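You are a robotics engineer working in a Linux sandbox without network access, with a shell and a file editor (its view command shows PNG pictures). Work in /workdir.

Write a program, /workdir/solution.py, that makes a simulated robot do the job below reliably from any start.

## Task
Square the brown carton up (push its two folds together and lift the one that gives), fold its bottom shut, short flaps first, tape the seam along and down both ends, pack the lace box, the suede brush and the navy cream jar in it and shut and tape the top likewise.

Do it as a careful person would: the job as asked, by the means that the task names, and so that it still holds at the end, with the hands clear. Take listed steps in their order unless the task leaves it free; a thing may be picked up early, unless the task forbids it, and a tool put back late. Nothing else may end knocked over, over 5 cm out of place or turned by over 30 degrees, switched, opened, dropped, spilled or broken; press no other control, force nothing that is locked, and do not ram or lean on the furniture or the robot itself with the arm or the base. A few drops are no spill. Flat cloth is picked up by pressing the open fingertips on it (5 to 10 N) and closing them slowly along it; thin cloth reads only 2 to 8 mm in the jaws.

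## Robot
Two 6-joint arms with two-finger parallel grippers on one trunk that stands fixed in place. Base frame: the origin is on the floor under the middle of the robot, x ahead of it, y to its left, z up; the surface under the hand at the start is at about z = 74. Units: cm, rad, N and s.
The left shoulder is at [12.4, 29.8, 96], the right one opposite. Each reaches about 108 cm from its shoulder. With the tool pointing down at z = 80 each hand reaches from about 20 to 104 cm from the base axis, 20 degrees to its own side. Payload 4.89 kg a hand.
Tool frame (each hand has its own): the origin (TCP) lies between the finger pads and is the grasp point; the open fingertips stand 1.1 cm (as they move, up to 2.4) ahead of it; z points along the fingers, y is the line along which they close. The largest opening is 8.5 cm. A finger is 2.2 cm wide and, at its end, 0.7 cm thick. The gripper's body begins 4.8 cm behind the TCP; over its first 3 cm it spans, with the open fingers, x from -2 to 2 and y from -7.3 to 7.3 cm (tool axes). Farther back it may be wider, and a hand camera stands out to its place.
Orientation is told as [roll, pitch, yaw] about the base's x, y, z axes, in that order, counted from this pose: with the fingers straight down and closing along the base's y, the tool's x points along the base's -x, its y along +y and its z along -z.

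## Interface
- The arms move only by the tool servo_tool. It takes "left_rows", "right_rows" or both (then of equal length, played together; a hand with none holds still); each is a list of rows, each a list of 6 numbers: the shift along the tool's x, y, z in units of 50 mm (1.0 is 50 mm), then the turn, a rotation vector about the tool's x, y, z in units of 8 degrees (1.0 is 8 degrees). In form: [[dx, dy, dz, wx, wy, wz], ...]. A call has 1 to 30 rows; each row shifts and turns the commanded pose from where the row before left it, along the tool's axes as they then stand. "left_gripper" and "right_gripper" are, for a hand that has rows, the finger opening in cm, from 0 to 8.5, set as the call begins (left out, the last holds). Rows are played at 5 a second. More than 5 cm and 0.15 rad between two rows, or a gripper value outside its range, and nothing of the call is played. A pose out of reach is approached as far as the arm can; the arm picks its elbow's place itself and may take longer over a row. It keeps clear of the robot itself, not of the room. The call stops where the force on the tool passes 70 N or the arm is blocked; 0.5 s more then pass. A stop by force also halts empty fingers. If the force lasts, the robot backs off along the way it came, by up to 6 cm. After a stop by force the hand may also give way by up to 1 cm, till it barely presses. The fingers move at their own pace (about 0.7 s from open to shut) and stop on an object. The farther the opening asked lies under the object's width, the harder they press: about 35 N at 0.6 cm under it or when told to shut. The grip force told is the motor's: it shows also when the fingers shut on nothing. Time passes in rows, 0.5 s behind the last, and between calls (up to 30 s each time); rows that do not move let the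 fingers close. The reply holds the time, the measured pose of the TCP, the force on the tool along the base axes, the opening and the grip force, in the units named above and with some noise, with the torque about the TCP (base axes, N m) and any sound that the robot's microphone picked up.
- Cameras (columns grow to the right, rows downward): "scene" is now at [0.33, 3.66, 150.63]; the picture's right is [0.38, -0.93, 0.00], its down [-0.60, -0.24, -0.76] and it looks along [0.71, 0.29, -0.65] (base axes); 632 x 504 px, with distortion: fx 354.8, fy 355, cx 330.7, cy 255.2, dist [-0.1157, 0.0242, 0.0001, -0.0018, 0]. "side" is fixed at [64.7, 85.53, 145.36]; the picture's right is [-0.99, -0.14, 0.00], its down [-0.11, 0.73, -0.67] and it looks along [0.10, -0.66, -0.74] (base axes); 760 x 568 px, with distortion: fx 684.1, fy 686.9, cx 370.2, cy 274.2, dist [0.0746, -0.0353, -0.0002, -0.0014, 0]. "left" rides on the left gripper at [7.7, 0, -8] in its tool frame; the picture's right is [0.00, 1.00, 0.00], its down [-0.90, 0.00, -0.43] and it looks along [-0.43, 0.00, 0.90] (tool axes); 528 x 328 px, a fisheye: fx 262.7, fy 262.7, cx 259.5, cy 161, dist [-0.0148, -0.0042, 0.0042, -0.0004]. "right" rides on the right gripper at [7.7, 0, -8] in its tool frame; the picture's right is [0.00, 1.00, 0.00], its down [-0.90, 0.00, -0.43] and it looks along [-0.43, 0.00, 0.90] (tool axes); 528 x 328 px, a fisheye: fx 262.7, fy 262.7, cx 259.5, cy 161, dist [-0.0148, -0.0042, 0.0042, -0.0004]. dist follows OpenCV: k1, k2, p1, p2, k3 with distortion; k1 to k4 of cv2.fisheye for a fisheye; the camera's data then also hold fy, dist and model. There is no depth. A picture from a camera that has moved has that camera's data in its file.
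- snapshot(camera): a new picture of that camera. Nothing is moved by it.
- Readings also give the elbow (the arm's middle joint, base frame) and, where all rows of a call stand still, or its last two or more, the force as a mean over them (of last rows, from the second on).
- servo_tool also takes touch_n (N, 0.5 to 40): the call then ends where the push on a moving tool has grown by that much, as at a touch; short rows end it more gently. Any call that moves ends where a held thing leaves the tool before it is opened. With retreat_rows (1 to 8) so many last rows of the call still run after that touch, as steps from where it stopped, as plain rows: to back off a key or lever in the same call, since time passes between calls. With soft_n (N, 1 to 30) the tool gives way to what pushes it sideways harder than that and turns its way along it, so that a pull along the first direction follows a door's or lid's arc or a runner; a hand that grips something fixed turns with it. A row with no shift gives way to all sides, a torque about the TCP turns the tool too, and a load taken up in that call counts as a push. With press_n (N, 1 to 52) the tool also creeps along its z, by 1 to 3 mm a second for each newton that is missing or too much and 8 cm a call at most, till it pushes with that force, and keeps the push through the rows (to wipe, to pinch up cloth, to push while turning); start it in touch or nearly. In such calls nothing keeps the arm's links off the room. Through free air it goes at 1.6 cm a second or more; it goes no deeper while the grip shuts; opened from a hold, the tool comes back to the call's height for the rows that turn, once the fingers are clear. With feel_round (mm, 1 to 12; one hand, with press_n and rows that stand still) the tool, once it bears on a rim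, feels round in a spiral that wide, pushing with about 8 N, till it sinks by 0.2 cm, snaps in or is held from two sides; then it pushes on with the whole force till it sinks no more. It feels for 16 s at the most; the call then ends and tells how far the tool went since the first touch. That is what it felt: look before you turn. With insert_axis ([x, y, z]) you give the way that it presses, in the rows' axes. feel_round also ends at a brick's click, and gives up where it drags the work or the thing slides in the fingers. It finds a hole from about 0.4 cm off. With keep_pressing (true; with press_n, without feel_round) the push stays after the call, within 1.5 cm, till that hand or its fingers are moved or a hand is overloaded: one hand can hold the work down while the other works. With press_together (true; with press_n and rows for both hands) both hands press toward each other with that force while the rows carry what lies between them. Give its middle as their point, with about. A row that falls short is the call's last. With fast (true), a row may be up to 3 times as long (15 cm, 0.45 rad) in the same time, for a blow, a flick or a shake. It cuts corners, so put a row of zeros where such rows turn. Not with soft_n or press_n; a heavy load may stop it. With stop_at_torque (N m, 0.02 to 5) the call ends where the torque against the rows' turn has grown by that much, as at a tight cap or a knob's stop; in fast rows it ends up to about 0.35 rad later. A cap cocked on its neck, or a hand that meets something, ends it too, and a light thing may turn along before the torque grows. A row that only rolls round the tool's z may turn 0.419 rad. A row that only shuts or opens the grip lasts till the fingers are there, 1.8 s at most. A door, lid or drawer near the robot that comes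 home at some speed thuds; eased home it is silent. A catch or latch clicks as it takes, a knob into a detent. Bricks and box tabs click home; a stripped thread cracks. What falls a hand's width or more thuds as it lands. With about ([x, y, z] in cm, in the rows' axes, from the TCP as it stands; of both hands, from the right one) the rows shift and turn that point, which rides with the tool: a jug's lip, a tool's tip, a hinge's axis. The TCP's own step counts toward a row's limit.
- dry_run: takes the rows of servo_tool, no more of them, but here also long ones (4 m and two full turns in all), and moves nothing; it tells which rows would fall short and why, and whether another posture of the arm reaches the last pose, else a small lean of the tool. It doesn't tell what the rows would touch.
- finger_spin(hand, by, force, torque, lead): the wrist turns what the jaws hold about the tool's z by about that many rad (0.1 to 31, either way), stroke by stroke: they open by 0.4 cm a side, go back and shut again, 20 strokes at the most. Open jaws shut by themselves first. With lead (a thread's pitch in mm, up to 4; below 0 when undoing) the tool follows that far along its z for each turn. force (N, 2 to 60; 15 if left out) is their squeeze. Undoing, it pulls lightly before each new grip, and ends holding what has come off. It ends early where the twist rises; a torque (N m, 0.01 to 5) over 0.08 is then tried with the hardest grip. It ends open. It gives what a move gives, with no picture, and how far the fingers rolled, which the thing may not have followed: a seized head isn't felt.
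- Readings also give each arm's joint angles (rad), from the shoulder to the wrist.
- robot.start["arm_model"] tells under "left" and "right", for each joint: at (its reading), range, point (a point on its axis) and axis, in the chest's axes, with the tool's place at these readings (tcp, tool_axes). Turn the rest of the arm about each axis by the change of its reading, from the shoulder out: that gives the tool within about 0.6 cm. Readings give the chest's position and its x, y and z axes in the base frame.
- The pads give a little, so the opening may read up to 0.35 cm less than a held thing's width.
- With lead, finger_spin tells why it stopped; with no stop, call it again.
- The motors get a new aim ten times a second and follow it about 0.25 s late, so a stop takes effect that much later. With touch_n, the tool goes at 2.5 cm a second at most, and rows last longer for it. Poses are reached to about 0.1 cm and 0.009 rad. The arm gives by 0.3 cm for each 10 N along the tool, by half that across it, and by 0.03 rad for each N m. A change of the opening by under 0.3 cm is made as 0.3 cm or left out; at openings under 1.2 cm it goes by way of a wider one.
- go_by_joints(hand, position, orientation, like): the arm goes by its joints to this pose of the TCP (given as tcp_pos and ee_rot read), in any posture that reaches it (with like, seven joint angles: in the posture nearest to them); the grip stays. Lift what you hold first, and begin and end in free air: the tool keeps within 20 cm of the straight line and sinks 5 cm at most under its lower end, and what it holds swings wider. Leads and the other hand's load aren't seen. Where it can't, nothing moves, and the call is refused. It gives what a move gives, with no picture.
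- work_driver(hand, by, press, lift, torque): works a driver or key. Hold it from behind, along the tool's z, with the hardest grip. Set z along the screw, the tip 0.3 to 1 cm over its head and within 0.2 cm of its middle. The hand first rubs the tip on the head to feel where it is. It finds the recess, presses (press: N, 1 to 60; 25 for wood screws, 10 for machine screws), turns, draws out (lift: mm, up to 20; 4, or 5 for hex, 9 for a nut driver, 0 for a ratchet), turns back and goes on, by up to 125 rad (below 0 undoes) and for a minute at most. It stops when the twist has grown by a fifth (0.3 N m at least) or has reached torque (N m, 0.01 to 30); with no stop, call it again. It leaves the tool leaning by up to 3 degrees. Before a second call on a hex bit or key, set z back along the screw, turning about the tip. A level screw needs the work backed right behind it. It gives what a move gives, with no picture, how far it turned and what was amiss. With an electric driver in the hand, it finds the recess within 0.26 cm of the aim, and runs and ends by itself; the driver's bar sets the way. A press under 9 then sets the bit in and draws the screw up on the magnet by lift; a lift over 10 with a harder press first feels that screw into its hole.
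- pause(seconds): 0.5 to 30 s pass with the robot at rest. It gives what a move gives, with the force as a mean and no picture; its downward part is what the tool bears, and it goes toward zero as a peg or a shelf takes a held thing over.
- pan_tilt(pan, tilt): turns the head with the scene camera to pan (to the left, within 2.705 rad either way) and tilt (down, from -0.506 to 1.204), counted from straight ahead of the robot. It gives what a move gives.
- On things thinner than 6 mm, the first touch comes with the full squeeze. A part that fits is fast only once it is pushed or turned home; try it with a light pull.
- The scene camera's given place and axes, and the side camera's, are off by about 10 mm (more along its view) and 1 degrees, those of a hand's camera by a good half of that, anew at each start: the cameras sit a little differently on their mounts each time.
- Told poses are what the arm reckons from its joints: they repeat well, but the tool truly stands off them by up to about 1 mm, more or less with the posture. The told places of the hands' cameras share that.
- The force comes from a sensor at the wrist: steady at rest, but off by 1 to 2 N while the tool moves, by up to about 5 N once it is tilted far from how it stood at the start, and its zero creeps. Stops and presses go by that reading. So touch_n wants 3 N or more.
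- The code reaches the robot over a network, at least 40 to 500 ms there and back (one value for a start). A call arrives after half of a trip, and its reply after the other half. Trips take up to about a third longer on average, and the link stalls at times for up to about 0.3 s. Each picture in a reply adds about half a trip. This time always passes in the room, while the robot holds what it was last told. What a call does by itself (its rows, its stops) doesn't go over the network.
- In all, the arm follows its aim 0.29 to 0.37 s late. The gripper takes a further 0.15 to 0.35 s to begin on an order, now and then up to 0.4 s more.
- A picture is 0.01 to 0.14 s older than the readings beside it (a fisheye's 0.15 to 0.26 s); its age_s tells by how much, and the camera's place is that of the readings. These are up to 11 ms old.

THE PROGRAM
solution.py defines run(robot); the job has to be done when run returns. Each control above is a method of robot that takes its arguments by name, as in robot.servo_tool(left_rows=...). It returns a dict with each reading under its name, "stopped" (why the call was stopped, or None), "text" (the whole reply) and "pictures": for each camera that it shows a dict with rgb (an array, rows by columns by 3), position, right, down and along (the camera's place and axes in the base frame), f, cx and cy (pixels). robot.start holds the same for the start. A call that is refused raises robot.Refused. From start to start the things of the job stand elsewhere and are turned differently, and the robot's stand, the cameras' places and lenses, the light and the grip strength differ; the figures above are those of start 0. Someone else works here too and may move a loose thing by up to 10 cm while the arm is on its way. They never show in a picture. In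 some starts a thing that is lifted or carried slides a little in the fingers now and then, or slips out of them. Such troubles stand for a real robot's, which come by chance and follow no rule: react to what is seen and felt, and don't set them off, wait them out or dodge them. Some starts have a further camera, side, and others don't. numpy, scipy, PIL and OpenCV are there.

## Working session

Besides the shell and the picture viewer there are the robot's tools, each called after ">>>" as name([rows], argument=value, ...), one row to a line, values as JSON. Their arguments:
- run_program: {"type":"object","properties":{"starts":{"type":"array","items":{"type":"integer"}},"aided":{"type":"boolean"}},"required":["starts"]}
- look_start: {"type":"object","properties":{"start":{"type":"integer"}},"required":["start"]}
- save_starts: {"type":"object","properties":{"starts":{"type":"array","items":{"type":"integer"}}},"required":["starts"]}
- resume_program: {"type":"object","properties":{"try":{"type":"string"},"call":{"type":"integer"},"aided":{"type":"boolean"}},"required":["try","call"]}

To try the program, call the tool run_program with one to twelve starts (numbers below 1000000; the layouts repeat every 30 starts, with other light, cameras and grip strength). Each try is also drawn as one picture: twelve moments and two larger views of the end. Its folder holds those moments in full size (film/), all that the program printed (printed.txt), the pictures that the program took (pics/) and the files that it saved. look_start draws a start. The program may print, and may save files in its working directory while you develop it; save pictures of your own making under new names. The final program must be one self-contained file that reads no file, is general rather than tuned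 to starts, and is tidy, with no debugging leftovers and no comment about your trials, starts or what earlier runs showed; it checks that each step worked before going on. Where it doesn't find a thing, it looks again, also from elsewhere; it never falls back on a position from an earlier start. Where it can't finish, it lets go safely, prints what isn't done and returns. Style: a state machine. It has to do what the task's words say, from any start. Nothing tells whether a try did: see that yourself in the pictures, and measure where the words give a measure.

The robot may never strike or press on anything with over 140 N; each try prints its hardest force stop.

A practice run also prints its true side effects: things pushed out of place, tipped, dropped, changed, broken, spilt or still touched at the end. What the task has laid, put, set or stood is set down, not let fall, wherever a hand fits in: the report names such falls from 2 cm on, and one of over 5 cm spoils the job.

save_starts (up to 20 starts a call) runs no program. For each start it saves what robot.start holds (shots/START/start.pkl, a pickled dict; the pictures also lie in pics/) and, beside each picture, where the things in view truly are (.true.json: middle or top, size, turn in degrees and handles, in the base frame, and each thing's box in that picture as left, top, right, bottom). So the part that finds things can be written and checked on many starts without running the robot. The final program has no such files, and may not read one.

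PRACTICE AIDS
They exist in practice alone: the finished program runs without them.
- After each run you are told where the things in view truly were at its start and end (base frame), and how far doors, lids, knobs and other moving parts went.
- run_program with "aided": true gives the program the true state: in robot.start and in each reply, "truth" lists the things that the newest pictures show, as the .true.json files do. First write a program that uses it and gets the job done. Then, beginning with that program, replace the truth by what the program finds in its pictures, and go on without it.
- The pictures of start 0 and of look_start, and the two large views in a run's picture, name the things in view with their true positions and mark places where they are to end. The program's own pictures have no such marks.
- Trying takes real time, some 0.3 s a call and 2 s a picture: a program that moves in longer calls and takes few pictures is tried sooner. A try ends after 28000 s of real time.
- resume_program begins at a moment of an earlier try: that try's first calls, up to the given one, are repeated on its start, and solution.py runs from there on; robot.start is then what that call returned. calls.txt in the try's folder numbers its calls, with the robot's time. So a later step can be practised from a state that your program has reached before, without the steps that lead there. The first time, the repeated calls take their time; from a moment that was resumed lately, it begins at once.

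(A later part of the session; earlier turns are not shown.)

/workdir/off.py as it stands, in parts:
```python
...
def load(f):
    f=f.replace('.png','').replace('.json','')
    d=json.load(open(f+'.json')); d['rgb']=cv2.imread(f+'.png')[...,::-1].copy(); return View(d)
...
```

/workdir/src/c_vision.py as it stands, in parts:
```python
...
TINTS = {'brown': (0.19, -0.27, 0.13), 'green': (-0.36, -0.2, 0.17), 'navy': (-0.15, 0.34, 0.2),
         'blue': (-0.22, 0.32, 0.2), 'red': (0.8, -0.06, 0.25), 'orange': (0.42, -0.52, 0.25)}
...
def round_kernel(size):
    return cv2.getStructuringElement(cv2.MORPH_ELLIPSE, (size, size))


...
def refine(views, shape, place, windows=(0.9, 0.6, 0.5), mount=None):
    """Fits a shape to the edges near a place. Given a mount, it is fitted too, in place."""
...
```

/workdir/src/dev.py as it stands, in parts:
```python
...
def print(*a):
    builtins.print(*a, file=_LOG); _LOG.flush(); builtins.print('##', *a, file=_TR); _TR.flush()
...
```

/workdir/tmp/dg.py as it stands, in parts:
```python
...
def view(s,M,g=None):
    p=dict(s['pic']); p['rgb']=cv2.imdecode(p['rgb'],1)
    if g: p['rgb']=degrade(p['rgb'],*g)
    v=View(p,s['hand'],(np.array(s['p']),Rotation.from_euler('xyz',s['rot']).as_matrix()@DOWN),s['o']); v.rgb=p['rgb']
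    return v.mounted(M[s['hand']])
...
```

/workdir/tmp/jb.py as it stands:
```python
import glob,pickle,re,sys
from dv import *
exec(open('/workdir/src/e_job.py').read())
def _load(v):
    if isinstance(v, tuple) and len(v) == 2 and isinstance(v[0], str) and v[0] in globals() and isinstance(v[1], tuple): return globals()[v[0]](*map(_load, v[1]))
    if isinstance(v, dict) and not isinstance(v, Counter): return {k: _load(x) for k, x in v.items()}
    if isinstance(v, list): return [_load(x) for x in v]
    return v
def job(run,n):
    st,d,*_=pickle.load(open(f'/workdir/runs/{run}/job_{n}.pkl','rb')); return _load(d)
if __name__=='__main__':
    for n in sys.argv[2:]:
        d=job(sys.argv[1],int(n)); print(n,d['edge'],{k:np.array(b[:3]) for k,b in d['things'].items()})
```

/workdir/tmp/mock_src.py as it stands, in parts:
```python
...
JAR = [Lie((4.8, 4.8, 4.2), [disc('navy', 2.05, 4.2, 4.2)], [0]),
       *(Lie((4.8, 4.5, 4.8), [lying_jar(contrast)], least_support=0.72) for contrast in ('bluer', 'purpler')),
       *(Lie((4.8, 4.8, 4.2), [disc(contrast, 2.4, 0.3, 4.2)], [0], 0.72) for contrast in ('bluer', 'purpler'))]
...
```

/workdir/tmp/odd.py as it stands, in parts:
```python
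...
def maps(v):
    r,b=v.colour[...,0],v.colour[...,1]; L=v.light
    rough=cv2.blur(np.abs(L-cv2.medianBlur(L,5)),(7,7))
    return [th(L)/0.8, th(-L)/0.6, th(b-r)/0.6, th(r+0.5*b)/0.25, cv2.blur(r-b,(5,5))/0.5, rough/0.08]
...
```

View /workdir/tmp/m1.png

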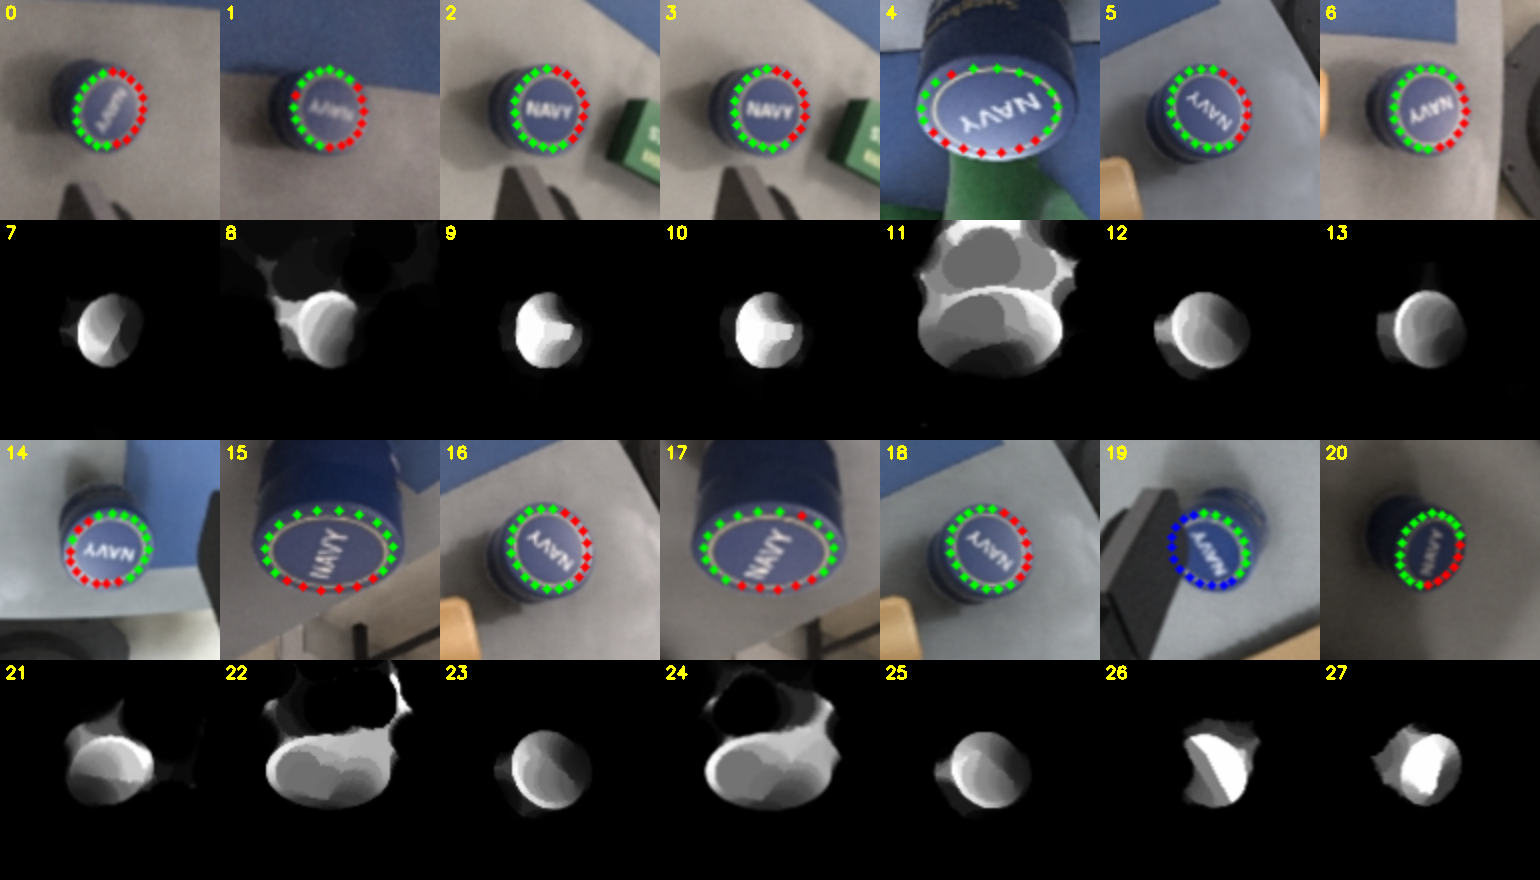

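```bash
cd /workdir && sed -n 520,1054p src/e_job.py
```

```text
    def move_carton(self, after, x, y):
        """Takes the carton between both hands and sets it down at a place; a new stance has its near side up."""
        rig, carton, contents = self.rig, self.carton, self.contents()
        start = carton.at(STANCES[self.stance][3], 0, STANCES[self.stance][4])
        end = vec(x, y, TABLE + STANCES[after][4])
        offset = (0, 0) if self.stance == 'bottom shut' else (-0.5, 1.0)

        def hands(part, gap, lift):
            angle = 90 if after == self.stance else 90 * part
            middle = start + (end - start) * part
            middle[2] = TABLE + lift + (start[2] - TABLE) * cos(angle) + (end[2] - TABLE) * sin(angle)
            return at_ends(middle, carton.yaw * (1 - part), angle, gap, offset)

        for hand, pose in hands(0, 5, 3).items():
            rig.travel(hand, pose, 6)
        rig.move(**hands(0, 3.5, 0), rest=3)
        zero = {hand: rig.force(hand) for hand in SIDE}

        def squeeze():
            return sum((rig.force(hand) - zero[hand])[1] * side for hand, side in SIDE.items()) / 2

        gap = -0.2
        rig.move(**hands(0, gap, 0), step=0.6, rest=3)
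        while squeeze() < 8 and gap > -1.2:
            gap -= max(0.1, (10 - squeeze()) * 0.035)
            rig.move(**hands(0, gap, 0), rest=3)
        if squeeze() < 8:
            rig.move(**hands(0, 4, 0))
            raise Trouble('the carton is not between the hands')
        way = [hands(part, gap, 1.5) for part in np.linspace(0, 1, 16)]
        rig.move(**{hand: [poses[hand] for poses in way] for hand in SIDE}, step=2.2, rest=3)
        rig.move(**hands(1, gap, -1.2), step=0.3, touch_n=4)
        rig.move(**{hand: [shifted(rig.aim[hand], 0, side * out, up) for out, up in ((1.5, 0), (5, 2))]
                    for hand, side in SIDE.items()}, step=1)
        self.set_carton(after, x - STANCES[after][3], y)
        for name in contents:
            block = self.things[name]
            self.things[name] = block._replace(x=block.x + x - carton.x, y=block.y + y - carton.y)

    def stand(self):
        """Stands the squared carton on its top flaps."""
        self.sight_carton('squared', 'bottom open')
        if self.stance == 'squared':
            self.move_carton('bottom open', *self.station)
        return 'short_flaps'

    def lay_over(self):
        """First half of turning the carton upright."""
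        self.sight_carton('bottom shut')
        self.move_carton('on its side', self.edge + 7, self.station[1])
        return 'set_upright'

    def set_upright(self):
        self.sight_carton('on its side')
        self.move_carton('top open', *self.station)
        self.end = 'top'
        return 'pack'

    # ------------------------------------------------------------ flaps

    def rim(self):
        return STANCES[self.end + ' open'][4] + HALF_WALL

    def short_flaps(self):
        """Bends both short flaps far in, so that they spring back to lie flat."""
        rig = self.rig
        carton = self.sight_carton(*(f'{self.end} {flaps}' for flaps in ('open', 'half shut', 'shut')))
        turn = rot(EZ, carton.yaw)
        self.set_carton(self.end + ' half shut', *carton[:3])

        def pose(hand, angle):
            side = SIDE[hand]
            lean = np.interp(angle, [100, 150, 175], [25, 14, 4])
            axes = turn @ rot(EY, -18 * (hand == 'right')) @ rot(EX, -side * lean) @ rot(EZ, -side * 90) @ DOWN
            return on_flap(carton.at(2, side * 12.1, self.rim() - 0.4), -side * turn @ EY, angle,
                           np.interp(angle, [90, 150], [5.5, 4.5]), axes)

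        for hand in SIDE:
            rig.travel(hand, shifted(pose(hand, -30), 0, SIDE[hand], 2), 0)
        sweep = {hand: [pose(hand, angle) for angle in np.linspace(-15, 165, 20)] for hand in SIDE}
        rig.move(**sweep, step=1.5, rest=3)
        behind = max(np.linalg.norm(rig.pose(hand)[0] - rig.aim[hand][0]) for hand in SIDE)
        for hand, side in SIDE.items():  # the carton may have slid: each flap is drawn on till it resists
            rig.move(**{hand: shifted(rig.aim[hand], *(1.2 * side * turn @ EY))}, step=0.15, touch_n=4)
        rig.move(**{hand: [pose(hand, 145), pose(hand, 125), pose(hand, 100), shifted(pose(hand, 80), 0, 0, 3),
                           shifted(pose(hand, 80), -3, 9 * side, 6)] for hand, side in SIDE.items()}, step=2)
        if behind > 1.2:
            raise Trouble('a short flap does not fold in')
        return 'long_flaps'

    def long_flaps(self):
        """Folds both long flaps down and leaves the right hand holding them."""
        rig = self.rig
        self.taped = False
        self.release_flaps()
        self.park('right')
        carton = self.sight_carton(self.end + ' half shut', self.end + ' shut')
        turn, rim = rot(EZ, carton.yaw), self.rim()
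        self.set_carton(self.end + ' half shut', *carton[:3])

        def hands(angle):
            radius = np.interp(angle, [-15, 15], [7.1, 6.5])
            return {'left': on_flap(carton.at(8.7, 1, rim), -turn @ EX, angle, radius, turn @ FOLDING),
                    'right': on_flap(carton.at(-8.7, 1, rim), turn @ EX, angle, 6.5, turn @ HOLDING)}

        def sweep(*angles):
            return {hand: [hands(angle)[hand] for angle in np.linspace(*angles)] for hand in SIDE}

        rig.travel('right', shifted(hands(-20)['right'], -2, -2, 2), 0)
        rig.travel('left', shifted(hands(-20)['left'], 1, 8, 4), 0)
        rig.move(**hands(-20), step=2, rest=3)
        self.unloaded = rig.force('right')
        if rig.move(**sweep(-15, 65, 11), step=0.5, touch_n=17):
            rig.move(**{hand: shifted(rig.aim[hand], 2.5 * side, 0, 0) for hand, side in SIDE.items()}, step=1)
            raise Trouble('the long flaps jam', 'short_flaps')
        rig.move(**sweep(72, 88, 3), step=1, rest=2)
        rig.move(right=[fingertip(carton.at(x, y, rim + 0.8), turn @ HOLDING) for x, y in ((-1, 1), (1.8, 1.5))],
                 left=shifted(hands(90)['left'], *(4 * turn @ EY)), step=1.2, rest=3)
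        self.hold_flaps()
        self.set_carton(self.end + ' shut', *carton[:3])
        rig.move(left=[shifted(rig.aim['left'], 0, 3, 4), shifted(rig.aim['left'], -2, 12, 8)])
        rig.grip('left', 8.5)
        return 'take_gun'

    def hold_flaps(self):
        self.holding_flaps = True
        self.rig.press('right', -EZ, 12, 3, self.unloaded)

    def release_flaps(self):
        rig = self.rig
        if self.holding_flaps:
            self.holding_flaps = False
            if not self.taped:  # the flaps spring up
                self.carton = self.carton._replace(height=self.rim() + 6)
            rig.move(right=[shifted(rig.aim['right'], 0, 0, 3), shifted(rig.aim['right'], -8, -8, 8)], step=2)

    # ------------------------------------------------------------ tape

    def on_gun(self, gun, pivot):
        """The pose that holds the lying gun, turned about a point of it if the wrist's range asks for that."""
        for turn in range(25):
            axes = rot(EZ, gun.yaw - turn)
            pose = self.despite_slide((gun.at(*pivot) + axes @ (GUN_GRIP - pivot), axes @ GUN_TOOL))
            if reachable('left', [pose, shifted(pose, -2, 0, 8)]):
                return pose
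        raise Trouble('the handle of the tape gun is out of reach')

    def grasp_gun(self, gun):
        rig = self.rig
        self.gun_slide = np.zeros(3), np.eye(3)
        pose = self.on_gun(gun, GUN_GRIP)
        rig.travel('left', shifted(pose, -2, 0, 8), 6)
        fit = refine([self.picture('left')], GUN_SHAPE, np.array(gun[:3]), (0.8, 0.5))
        if fit.support < 0.4 or math.dist(fit[:2], gun[:2]) > 1:
            raise Trouble('the tape gun is no longer where it was')
        if rig.move(left=[shifted(pose, 0, 0, 4), pose], step=0.5, touch_n=10):
            raise Trouble('the fingers meet something beside the handle of the tape gun')
        rig.grip('left', 0)
        if abs(rig.opening('left') - 2.2) > 0.5:
            rig.grip('left', 6)
            raise Trouble('the tape gun is not in the fingers')
        if not self.gun_home or math.dist(gun[:2], self.gun_home[:2]) > 3:
            self.gun_home = gun
        self.gun_away = True
        rig.held['left'] = Hold(GUN, rig.opening('left'), np.c_[in_hand(GUN_BALLS), GUN_BALLS[:, 3]], None, 6, 5.5)
        rig.move(left=shifted(pose, 0, 0, 0.6), rest=2)
        self.gun_view = self.picture('left')
        rig.move(left=shifted(pose, 0, 0, 7), step=1.5)

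    def watch_gun(self, most=180):
        """Looks how far the gun has slid in the jaws since it was grasped."""
        self.gun_slide = shift, turn = slide(self.gun_view, self.picture('left'), 'red', in_hand(GUN_MARKS))
        balls = np.c_[in_hand(GUN_BALLS) @ turn.T + shift, GUN_BALLS[:, 3]]
        self.rig.held['left'] = self.rig.held['left']._replace(balls=balls)
        if turn[0, 0] < cos(most):
            raise Trouble('the tape gun has turned in the fingers')

    def despite_slide(self, pose):
        shift, turn = self.gun_slide
        return pose[0] - pose[1] @ turn.T @ shift, pose[1] @ turn.T

    def take_gun(self):
        if self.gun_away:
            return 'return_gun'
        self.hold_flaps()
        self.sight_carton(self.end + ' shut')
        self.grasp_gun(self.find(GUN))
        return 'tape'

    def with_gun(self, along, height, lean, aside=0.0):
        """The pose that has the roller's axis at a place over the seam; the gun leans toward the far end."""
        carton = self.carton
        turn = rot(EZ, carton.yaw)
        nose, flank = turn @ vec(0, -sin(lean), -cos(lean)), -turn @ EX
        axes = np.column_stack([nose, np.cross(flank, nose), flank])
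        roller = carton.at(aside, along, carton.height + height)
        return self.despite_slide((roller - axes @ (GUN_ROLLER - GUN_GRIP), axes @ GUN_TOOL))

    def tape(self):
        """Rolls one strip up the right end, along the seam and down the left end, and cuts it."""
        rig, carton = self.rig, self.carton
        seam = rot(EZ, carton.yaw) @ EY
        zeros = {}

        def way(*stops):
            return [self.with_gun(*stop) for stop in stops]

        def roll(direction, stops, reach):
            """Presses the roller on and rolls it through the stops."""
            depth, leans = 0.0, sorted(zeros)
            for along, height, lean in stops:
                pose = self.with_gun(along, height, lean)
                rig.move(left=shifted(pose, *(depth * direction)), step=1.2, turn=3, rest=3)
                zero = [np.interp(lean, leans, [zeros[key][axis] for key in leans]) for axis in range(3)]
                rig.press('left', direction, 7, reach, np.array(zero))
                depth = (rig.aim['left'][0] - pose[0]) @ direction

        rig.travel('left', self.with_gun(12, 8, 55, 7))
        self.watch_gun(8)
        for along, lean in ((12, 55), (0, 25), (-12, 5)):
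            rig.move(left=self.with_gun(along, 7, lean, 7), step=3, rest=4)
            zeros[lean] = rig.force('left')
        rig.move(left=way((-16, 5, -8, 5), (-17.5, 2, -18), (-15.5, -5.5, -20)), step=2.5, rest=4)
        zeros[-20] = rig.force('left')
        rig.sync('left')
        self.watch_gun()
        rig.heard.clear()
        roll(seam, [(-14.2, height, -20) for height in (-5.5, -3, -0.2)], 3.5)
        rig.move(left=way((-12.9, 1.2, -18), (-12.3, 2.1, -12), (-11.3, 2.1, 0)), step=1, turn=3)
        roll(-EZ, [(-11, 1.5, 5), (-9, 1.5, 12)], 3)
        if not any('rip' in sound for sound in rig.heard):
            raise Trouble('no tape comes off the roll')
        axes = rig.aim['right'][1]
        aside = [fingertip(carton.at(-5.5, 0, carton.height + up), axes) for up in (1, 0)]
        rig.move(right=[shifted(rig.aim['right'], -1, -0.5, 1.8), *aside], step=2, rest=3)
        self.hold_flaps()
        roll(-EZ, [(along, 1.0, np.interp(along, [-11, -4, 11.3], [5, 25, 55])) for along in (-9, -4, 1, 6, 11.3)], 3)
        rig.move(left=way((12.2, 1.1, 55), (13.3, 0.9, 55), (14, 0.1, 55)), step=1)
        roll(-seam, [(14, -0.8, 55), (14, -3, 55), (14, -5.5, 55)], 3.5)
        depth = rig.aim['left'][0] - self.with_gun(14, -5.5, 55)[0]
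        for lean in (47, 43, 40, 37):
            if not any('snap' in sound for sound in rig.heard):
                rig.move(left=shifted(self.with_gun(14, -5.5, lean), *depth), turn=2, rest=3)
        self.taped = True
        rig.move(left=way((16, -5.5, 42), (19, -2, 38)), step=1.5)
        return 'return_gun'

    def return_gun(self):
        """Lays the gun back and sees that it lies as it did; one that has fallen is brought back step by step."""
        if self.rig.held['left']:
            self.put_back('left')
        if GUN in self.fallen:
            self.park('left')
            self.release_flaps()
        gun, home = self.find(GUN), self.gun_home
        lie, near = self.lies[GUN], math.dist(gun[:2], home[:2]) < 2.5 and abs(wrap(gun.yaw - home.yaw)) < 12
        if lie is not OVERTURNED and lie is not ON_EDGE and near:
            self.gun_away = False
            self.fallen.discard(GUN)
            return 'inspect' if self.taped else 'take_gun' if self.holding_flaps else 'long_flaps'
        if GUN not in self.fallen:
            self.fallen.add(GUN)
            return 'return_gun'
        for name in ITEMS if self.end == 'bottom' else ():  # the gun may have struck them
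            self.recognise(name, [self.latest], self.things[name]._replace(length=24, width=24))
        moved = self.topple_gun() if lie is ON_EDGE else (not near and self.carry_gun()) or self.swing_gun()
        if not (moved or self.pull(GUN)):
            raise Trouble('there is no way to bring the tape gun back')
        return 'return_gun'

    def gun_side(self):
        return -1 if self.lies[GUN] is OVERTURNED else 1

    def room_for_gun(self, gun):
        free = all(part.gap(other) > 0.5 for part in gun_blocks(gun) for other in self.around(GUN))
        return free and gun.at(3)[0] > self.edge + 4

    def clear_way(self, hand, way, opening=4.2):
        return self.rig.clearances(hand, [way], opening, self.around(GUN) + [TABLETOP], 0.5)[0] > 0.2

    def take_handle(self, hand, pose):
        """Grips the handle of the fallen gun, which may rest on something."""
        rig = self.rig
        self.park(OTHER[hand])
        rig.travel(hand, shifted(pose, 0, 0, 8), 4.2)
        if rig.move(**{hand: pose}, step=0.5, touch_n=10):
            rig.move(**{hand: shifted(rig.aim[hand], 0, 0, 0.5)})
        rig.grip(hand, 0)
        if abs(rig.opening(hand) - 2.2) > 0.5:
            rig.grip(hand, 4.2)
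            raise Trouble('the tape gun is not in the fingers')
        self.note_hold(GUN, hand, pose, 5, 10)

    def can_carry(self, gun, side, spin):
        return self.clear_way('left', [shifted(on_handle(gun, side, spin), 0, 0, up) for up in (0, 5, 10)])

    def carry_gun(self):
        """Carries the gun to its place as it lies. Tells whether there is a way."""
        gun, home, side = self.things[GUN], self.gun_home, self.gun_side()
        for spin in (0, 180):
            if self.can_carry(gun, side, spin) and self.can_carry(home, side, spin):
                self.take_handle('left', on_handle(gun, side, spin))
                self.rig.move(left=shifted(self.rig.aim['left'], 0, 0, 10), step=1.5)
                self.put('left', on_handle(home, side, spin), 5, 10, math.inf)
                self.things[GUN] = home
                return True
        return False

    def swing_gun(self):
        """Lifts the gun till it hangs by the end of its handle, and lays it down where it can be carried from."""
        rig, gun, side = self.rig, self.things[GUN], self.gun_side()
        spots = [gun._replace(x=self.edge + x, y=y, yaw=yaw)
                 for yaw in (0, 25, -25) for x in (4, 10, 16) for y in range(-12, 64, 3)]
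        spots = [spot for spot in spots if self.room_for_gun(spot) and self.can_carry(spot, 1, 0)]
        spots.sort(key=lambda spot: math.dist(spot[:2], gun[:2]) + abs(spot.yaw) / 5 + 3 * spot.x)
        for tilt, hand, spin, back in itertools.product((15, 0, 30, -15, -30), SIDE, (0, 180), (0, 8, 16)):
            grip, turn_over = on_handle(gun, side, spin, tilt, -12.5), side < 0 <= tilt
            inward = unit((SHOULDER * (1, SIDE[hand], 1) - grip[0]) * (1, 1, 0))
            up = [grip, shifted(grip, 0, 0, 8), shifted(grip, *(back * inward + 30 * EZ))]
            for spot in spots[:12] if self.clear_way(hand, up) else ():
                down = [on_handle(spot, 1 if turn_over else side, spin + 180 * turn_over, 45, -12.5, angle)
                        for angle in range(80, -1, -10)]
                places, axes, _ = links(hand, np.linspace(*joints(hand, [up[-1], shifted(down[0], 0, 0, 3)], None), 30))
                across, hanging = list(zip(places, axes)), places - 20 * EZ
                swings_free = min(block.distance(hanging).min() for block in self.around(GUN)) > 4
                if swings_free and self.clear_way(hand, across + down):
                    self.take_handle(hand, grip)
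                    rig.move(**{hand: up[1:] + across + down[:-1]}, step=2)
                    rig.move(**{hand: shifted(down[-1], 0, 0, -0.3)}, step=0.5, touch_n=8)
                    rig.held[hand], self.things[GUN] = None, spot
                    rig.grip(hand, 5)
                    rig.move(**{hand: shifted(down[-1], 0, 0, 8)}, step=2)
                    return True
        return False

    def topple_gun(self):
        """Tips the gun over by its roll where it stands on its edge. Tells whether there is a way."""
        rig, gun = self.rig, self.things[GUN]
        for tilt, hand, side, spin in itertools.product((0, 20, -20, 40, -40), SIDE, (1, -1), (0, 180)):
            turns = [rot(EX, -side * angle) for angle in range(0, 51, 10)]
            tips = [(gun.at(*vec(3.5, 2.7 * side, 0) + turn @ vec(0, -2.7 * side, 8.3)),
                     rot(EZ, gun.yaw) @ turn @ rot(EY, tilt) @ rot(EZ, spin) @ DOWN) for turn in turns]
            above, away = backed(tips[0], 7), backed(tips[-1], 7)
            landing = Block(*gun.at(0, 8 * side)[:2], gun.yaw, *GUN_LIE.size)
            room = landing.at(3)[0] > self.edge + 6 and all(part.gap(self.carton) > 0 for part in gun_blocks(landing))
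            if room and self.clear_way(hand, [above, *tips, away], 8.5):
                self.park(OTHER[hand])
                rig.travel(hand, above, 8.5)
                if rig.move(**{hand: tips[0]}, step=0.5, touch_n=10):
                    raise Trouble('the fingers meet something beside the roll of tape')
                rig.grip(hand, 5.6)
                rig.move(**{hand: tips[1:]}, step=1)
                self.things[GUN] = landing
                rig.move(**{hand: away}, step=1, grip={hand: 8.5})
                return True
        return False

    def inspect(self):
        """Checks that the flaps stay shut and that the strip lies along the seam and down both ends."""
        self.release_flaps()
        carton = self.sight_carton(self.end + ' shut')
        views = [self.view]
        for hand, side in SIDE.items():
            views.append(self.look(hand, carton.at(0, 9 * side, carton.height), 27, 90 * side + carton.yaw, 42))
            self.park(hand)
        top = carton.height
        parts = [('seam', views, [carton.at(x, y, top) for x in (-0.9, 0.9) for y in np.arange(-11.5, 11.6, 0.5)])]
        parts += [(hand + ' end', [view], [carton.at(0, 12.3 * side, top - down) for down in np.arange(0.5, 3.6, 0.25)])
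                  for (hand, side), view in zip(SIDE.items(), views[1:])]
        for part, sights, points in parts:
            orange = [np.prod(view.sample(view.likeness('orange'), np.array(points)), axis=0) for view in sights]
            if np.mean(np.max(orange, axis=0) > 0.35) < 0.85:
                raise Trouble(f'there is no tape on the {part}', 'long_flaps')
        self.done |= {f'fold the {self.end} shut', f'tape the {self.end}'}
        return 'lay_over' if self.end == 'bottom' else 'finish'

    # ------------------------------------------------------------ packing

    def slot(self, name):
        x, y, _ = self.carton.at(*ITEMS[name].slot)
        return self.things[name]._replace(x=x, y=y, yaw=self.carton.yaw)

    def crowds(self, name, other):
        """Whether an item takes up the slot of another or the room that the fingers need there."""
        if name == other:
            return False
        block, slot = self.things[name], self.slot(other)
        return block.gap(slot) < -1.5 or not self.grasps(slot, ['left'], [ITEMS[other].tilt], [block], -0.3)

    def in_the_way(self, name):
        """Whether an item in the carton hinders a short flap or an item that is still to be packed."""
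        block, carton = self.things[name], self.carton
        if block.length < 5:
            block = block._replace(yaw=carton.yaw)
        across = np.abs((block.corners() - carton[:2]) @ rot(EZ, carton.yaw)[:2, 1]).max()
        swing = math.sqrt(FLAP ** 2 - (self.rim() - 1.2 - block.height) ** 2)
        return across + swing > 11.8 or any(self.crowds(name, other) for other in ITEMS if other not in self.packed)

    def set_in(self, name, grasp):
        self.packed.discard(name)
        self.pick(name, grasp)
        slot, item = self.slot(name), ITEMS[name]
        pose = on_item(slot, item.spin, item.tilt, self.base(slot))
        self.put('left', pose, self.rig.held['left'].width + 1.1, self.headroom(slot))
        self.things[name] = slot
        self.packed.add(name)
        self.rig.grip('left', 8.5)

    def rearrange(self, name, grasps):
        """Moves an item that has fallen into the carton toward its slot, or else leaves it there."""
        self.visits[name] += 1
        hopeful = self.visits[name] <= MOST_REPACKS
        if hopeful and grasps:
            self.set_in(name, grasps[0])
        elif not (hopeful and self.in_the_way(name) and (self.relocate(name) or self.pull(name))):
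            print(f'pack: the {name} stays as it lies in the carton')
            self.packed.add(name)
            self.settled.add(name)

    def set_carton_aside(self):
        """Sets the open carton as far to the right as there is room. Tells whether it has moved."""
        carton, blocks = self.carton, self.obstacles('carton', *self.contents())
        for y, x in itertools.product(self.station[1] - np.arange(26, 5, -2), (self.station[0], self.edge + 4)):
            trail = [carton._replace(x=a, y=b) for a, b in np.linspace(carton[:2], (x, y), 3)]
            way = [at_ends(step.at(z=self.rim() / 2), 0, 90, gap) for step in trail for gap in (0, 5)]
            free = all(step.gap(block) > min(1, carton.gap(block) - 0.1) for step in trail for block in blocks)
            if free and y < carton.y - 4 and all(
                    self.rig.clearances(hand, [[poses[hand] for poses in way]], 6, blocks, 0)[0] > 0 for hand in SIDE):
                self.move_carton('top open', x, y)
                return True
        return False

    def bring_near(self, name):
        """Does something toward being able to take an item that lies beyond the reach of the packing hand."""
        if self.relocate(name) or self.pull(name) or self.set_carton_aside():
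            return
        if name in self.postponed:
            raise Trouble(f'there is no way to take the {name}')
        self.postponed.add(name)

    def pack(self):
        """Sees how the things in the carton lie, and sets the next item down in its slot."""
        self.park('right')
        carton = self.sight_carton('top open')
        for name in self.contents():
            if not (self.recognise(name, [self.view], carton) or name in self.packed):
                self.find(name)
        waiting = [name for name in ITEMS
                   if name not in self.settled and (name not in self.packed or self.in_the_way(name))]
        if not waiting:
            return 'short_flaps'
        name = min(waiting, key=lambda name: (name in self.postponed, any(self.crowds(other, name) for other in ITEMS)))
        block = self.find(name)
        grasps = self.packing_grasps(name, block)
        if not self.ready_to_pack() and (self.inside(block) or self.well_placed(name, block)):
            self.move_carton('top open', *self.station)
        elif self.inside(block):
            self.rearrange(name, grasps)
        elif self.ready_to_pack() and grasps:
            self.set_in(name, grasps[0])
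        else:
            self.bring_near(name)
        return 'pack'

    def finish(self):
        """Lets go of everything and takes both hands away."""
        self.release_flaps()
        for hand in SIDE:
            if self.rig.held[hand]:
                self.put_back(hand)
            self.park(hand)

    # ------------------------------------------------------------ when something goes wrong

    def draw_back(self, hand):
        """Lifts a hand off the things on the table."""
        rig = self.rig
        rig.sync(hand)
        things = self.obstacles()[len(self.furniture):]
        for _ in range(8 if things else 0):
            steps = [shifted(rig.aim[hand], -back, 0, up) for back, up in ((0, 3), (2, 2), (3, 0))]
            steps = [step for step in steps if reachable(hand, [step], 0)]
            if not steps or rig.clearance(hand, joints(hand, [rig.aim[hand]], None), rig.balls(hand), things)[0] > 1.5:
                break
            rig.move(**{hand: steps[0]}, step=1.5)

    def recover(self):
        """Takes the hands clear, but for one that holds the flaps, and puts back what they still hold."""
        rig = self.rig
        for hand in filter(rig.lost, SIDE):
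            name, rig.held[hand] = rig.held[hand].name, None
            x, y, _ = rig.pose(hand)[0] + (12 * (name == GUN), 0, 0)
            self.things[name] = self.things[name]._replace(x=x, y=y)
            self.fallen |= {GUN, *ITEMS} if name == GUN else {name}
        for hand in ['left'] if self.holding_flaps else SIDE:
            self.draw_back(hand)
        for hand in SIDE:
            if rig.held[hand]:
                self.put_back(hand)
        if not self.holding_flaps:
            try:
                self.park('right')
            except Trouble:
                self.park('left')
                self.park('right')


STEPS = ['square the carton up', 'fold the bottom shut', 'tape the bottom', *('pack the ' + name for name in ITEMS),
         'fold the top shut', 'tape the top']
AFTER_TROUBLE = {'align': 'review', 'gather': 'review', 'tape': 'take_gun'}
MOST_TROUBLES, MOST_VISITS, MOST_REPACKS = 8, 24, 5


def work(job, state):
    """Runs the states, with a recovery after each trouble, till the job is done or has to be given up."""
    troubles, troubled = Counter(), False
    while state:
        job.visits[state] += 1
        try:
            if troubled:
                job.recover()
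            troubled, state = False, getattr(job, state)()
        except (Trouble, ValueError) as trouble:  # a ValueError comes from a fit that has nothing to go by
            print(f'{state}: {trouble}')
            troubles[state] += 1
            troubled, state = True, getattr(trouble, 'then', None) or AFTER_TROUBLE.get(state, state)
        if state and (troubles[state] >= MOST_TROUBLES or job.visits[state] >= MOST_VISITS):
            state = None if state == 'finish' else 'finish'
    done = job.done | {'pack the ' + name for name in job.packed}
    missing = [step for step in STEPS if step not in done]
    print('Not done: ' + ', '.join(missing) if missing else 'All done.')


def run(robot):
    work(Job(robot), 'survey')
```

```bash
cd /workdir && cat > tmp/jr4.py <<'EOF'
import sys; sys.path.insert(0,'tmp')
from dg import *
O=sorted(pickle.load(open('tmp/jars.pkl','rb')),key=lambda o:o[3].support)
O=O[:50]+O[50::8]
def navy(v,k,dil,th,pw,ck):
    *colour, spread = TINTS['navy']
    strength = v.colour @ (colour / np.dot(colour, colour))
    off = np.linalg.norm(v.colour - strength[..., None] * colour, axis=-1)
    like = (np.clip(strength, 0, 1) * np.exp(-(off / spread / np.maximum(strength, 1)) ** 4)).astype(np.float32)
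    lines = np.clip((cv2.morphologyEx(v.light, cv2.MORPH_TOPHAT, round_kernel(11)) - th) / 0.14, 0, 1)
    w=cv2.morphologyEx(like, cv2.MORPH_CLOSE, round_kernel(11))
    if dil: w=cv2.dilate(w,round_kernel(dil))
    lines *= np.minimum(k*w,1) ** pw
    return cv2.morphologyEx(lines, cv2.MORPH_CLOSE, round_kernel(ck)).astype(np.float32)
VAR=eval(os.environ.get('V','[(1,0,.06,2,23),(1.4,0,.06,2,23),(1.8,0,.06,2,23),(1.8,0,.06,3,23),(1.4,3,.06,2,23),(1.4,0,.04,2,23)]'))
if __name__=='__main__':
  for g in (None,(1,0,1.0,4)):
    res=[]
    for name,s,M,f,_ in O:
        v=view(s,M,g); row=[]
        for var in VAR:
            v.maps['navy']=navy(v,*var); near='pick' in s['who']
            f2=refine([v],JAR[0].shape,np.array(f[:3]),(0.8,) if near else (0.9,0.6,0.5)); row.append((f2.support,math.dist(f2[:2],f[:2]),near))
        for lie in JAR[3:]:
            f2=refine([v],lie.shape,np.array(f[:3]),(0.8,) if near else (0.9,0.6,0.5)); row.append((f2.support,math.dist(f2[:2],f[:2]),near))
        res.append(row)
    res=np.array(res)
    for near in (0,1):
        r=res[res[:,0,2]==near]; print('g',g,'near',near,len(r))
        for j,var in enumerate(VAR+['bluer','purpler']): print('  ',var,np.percentile(r[:,j,0],[0,5,15,30,50]),np.percentile(r[:,j,1],[50,90,100]))
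EOF
time PYTHONPATH=.:$PYTHONPATH python3 tmp/jr4.py
```

```text
g None near 0 43
   (1, 0, 0.06, 2, 23) [0.5  0.6  0.65 0.75 0.8 ] [0.01 0.04 0.26]
   (1.4, 0, 0.06, 2, 23) [0.5  0.65 0.75 0.8  0.85] [0.05 0.11 0.15]
   (1.8, 0, 0.06, 2, 23) [0.   0.7  0.75 0.8  0.85] [0.06 0.15 0.69]
   (1.8, 0, 0.06, 3, 23) [0.   0.7  0.75 0.8  0.85] [0.05 0.14 0.71]
   (1.4, 3, 0.06, 2, 23) [0.   0.65 0.75 0.8  0.83] [0.05 0.12 0.56]
   (1.4, 0, 0.04, 2, 23) [0.58 0.6  0.75 0.77 0.85] [0.06 0.1  0.16]
   bluer [0.   0.   0.   0.3  0.65] [0.11 1.05 1.38]
   purpler [0.   0.61 0.84 0.9  0.95] [0.07 0.16 0.3 ]
g None near 1 32
   (1, 0, 0.06, 2, 23) [0.6  0.65 0.7  0.75 0.8 ] [0.01 0.06 0.12]
   (1.4, 0, 0.06, 2, 23) [0.65 0.68 0.75 0.77 0.85] [0.03 0.12 0.27]
   (1.8, 0, 0.06, 2, 23) [0.6  0.7  0.73 0.77 0.9 ] [0.03 0.15 0.27]
   (1.8, 0, 0.06, 3, 23) [0.6  0.7  0.75 0.75 0.88] [0.03 0.12 0.27]
   (1.4, 3, 0.06, 2, 23) [0.6  0.63 0.75 0.77 0.85] [0.03 0.15 0.27]
   (1.4, 0, 0.04, 2, 23) [0.65 0.68 0.75 0.77 0.85] [0.03 0.12 0.26]
   bluer [0.45 0.65 0.7  0.77 0.85] [0.06 0.18 0.34]
   purpler [0.75 0.93 0.98 1.   1.  ] [0.06 0.18 0.35]
g (1, 0, 1.0, 4) near 0 43
   (1, 0, 0.06, 2, 23) [0.   0.46 0.55 0.65 0.75] [0.04 0.1  0.37]
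   (1.4, 0, 0.06, 2, 23) [0.   0.56 0.65 0.7  0.76] [0.04 0.12 0.42]
   (1.8, 0, 0.06, 2, 23) [0.   0.6  0.7  0.79 0.8 ] [0.05 0.12 0.36]
   (1.8, 0, 0.06, 3, 23) [0.   0.6  0.7  0.75 0.8 ] [0.04 0.13 0.37]
   (1.4, 3, 0.06, 2, 23) [0.   0.55 0.65 0.7  0.76] [0.04 0.13 0.37]
   (1.4, 0, 0.04, 2, 23) [0.   0.55 0.65 0.72 0.8 ] [0.05 0.14 0.37]
   bluer [0.  0.  0.  0.  0.6] [0.15 1.03 1.17]
   purpler [0.   0.55 0.7  0.79 0.88] [0.12 0.28 0.71]
g (1, 0, 1.0, 4) near 1 32
   (1, 0, 0.06, 2, 23) [0.   0.   0.   0.18 0.75] [0.06 0.17 0.2 ]
   (1.4, 0, 0.06, 2, 23) [0.   0.63 0.65 0.7  0.8 ] [0.06 0.16 0.28]
   (1.8, 0, 0.06, 2, 23) [0.65 0.68 0.7  0.75 0.8 ] [0.06 0.17 0.24]
   (1.8, 0, 0.06, 3, 23) [0.   0.65 0.68 0.71 0.8 ] [0.07 0.17 0.29]
   (1.4, 3, 0.06, 2, 23) [0.   0.36 0.65 0.7  0.78] [0.07 0.18 0.28]
   (1.4, 0, 0.04, 2, 23) [0.   0.6  0.65 0.7  0.75] [0.07 0.15 0.28]
   bluer [0.   0.6  0.65 0.71 0.75] [0.07 0.19 0.32]
   purpler [0.7  0.75 0.8  0.9  0.93] [0.08 0.19 0.34]
real	0m44.959s
user	0m44.332s
sys	0m0.816s
```

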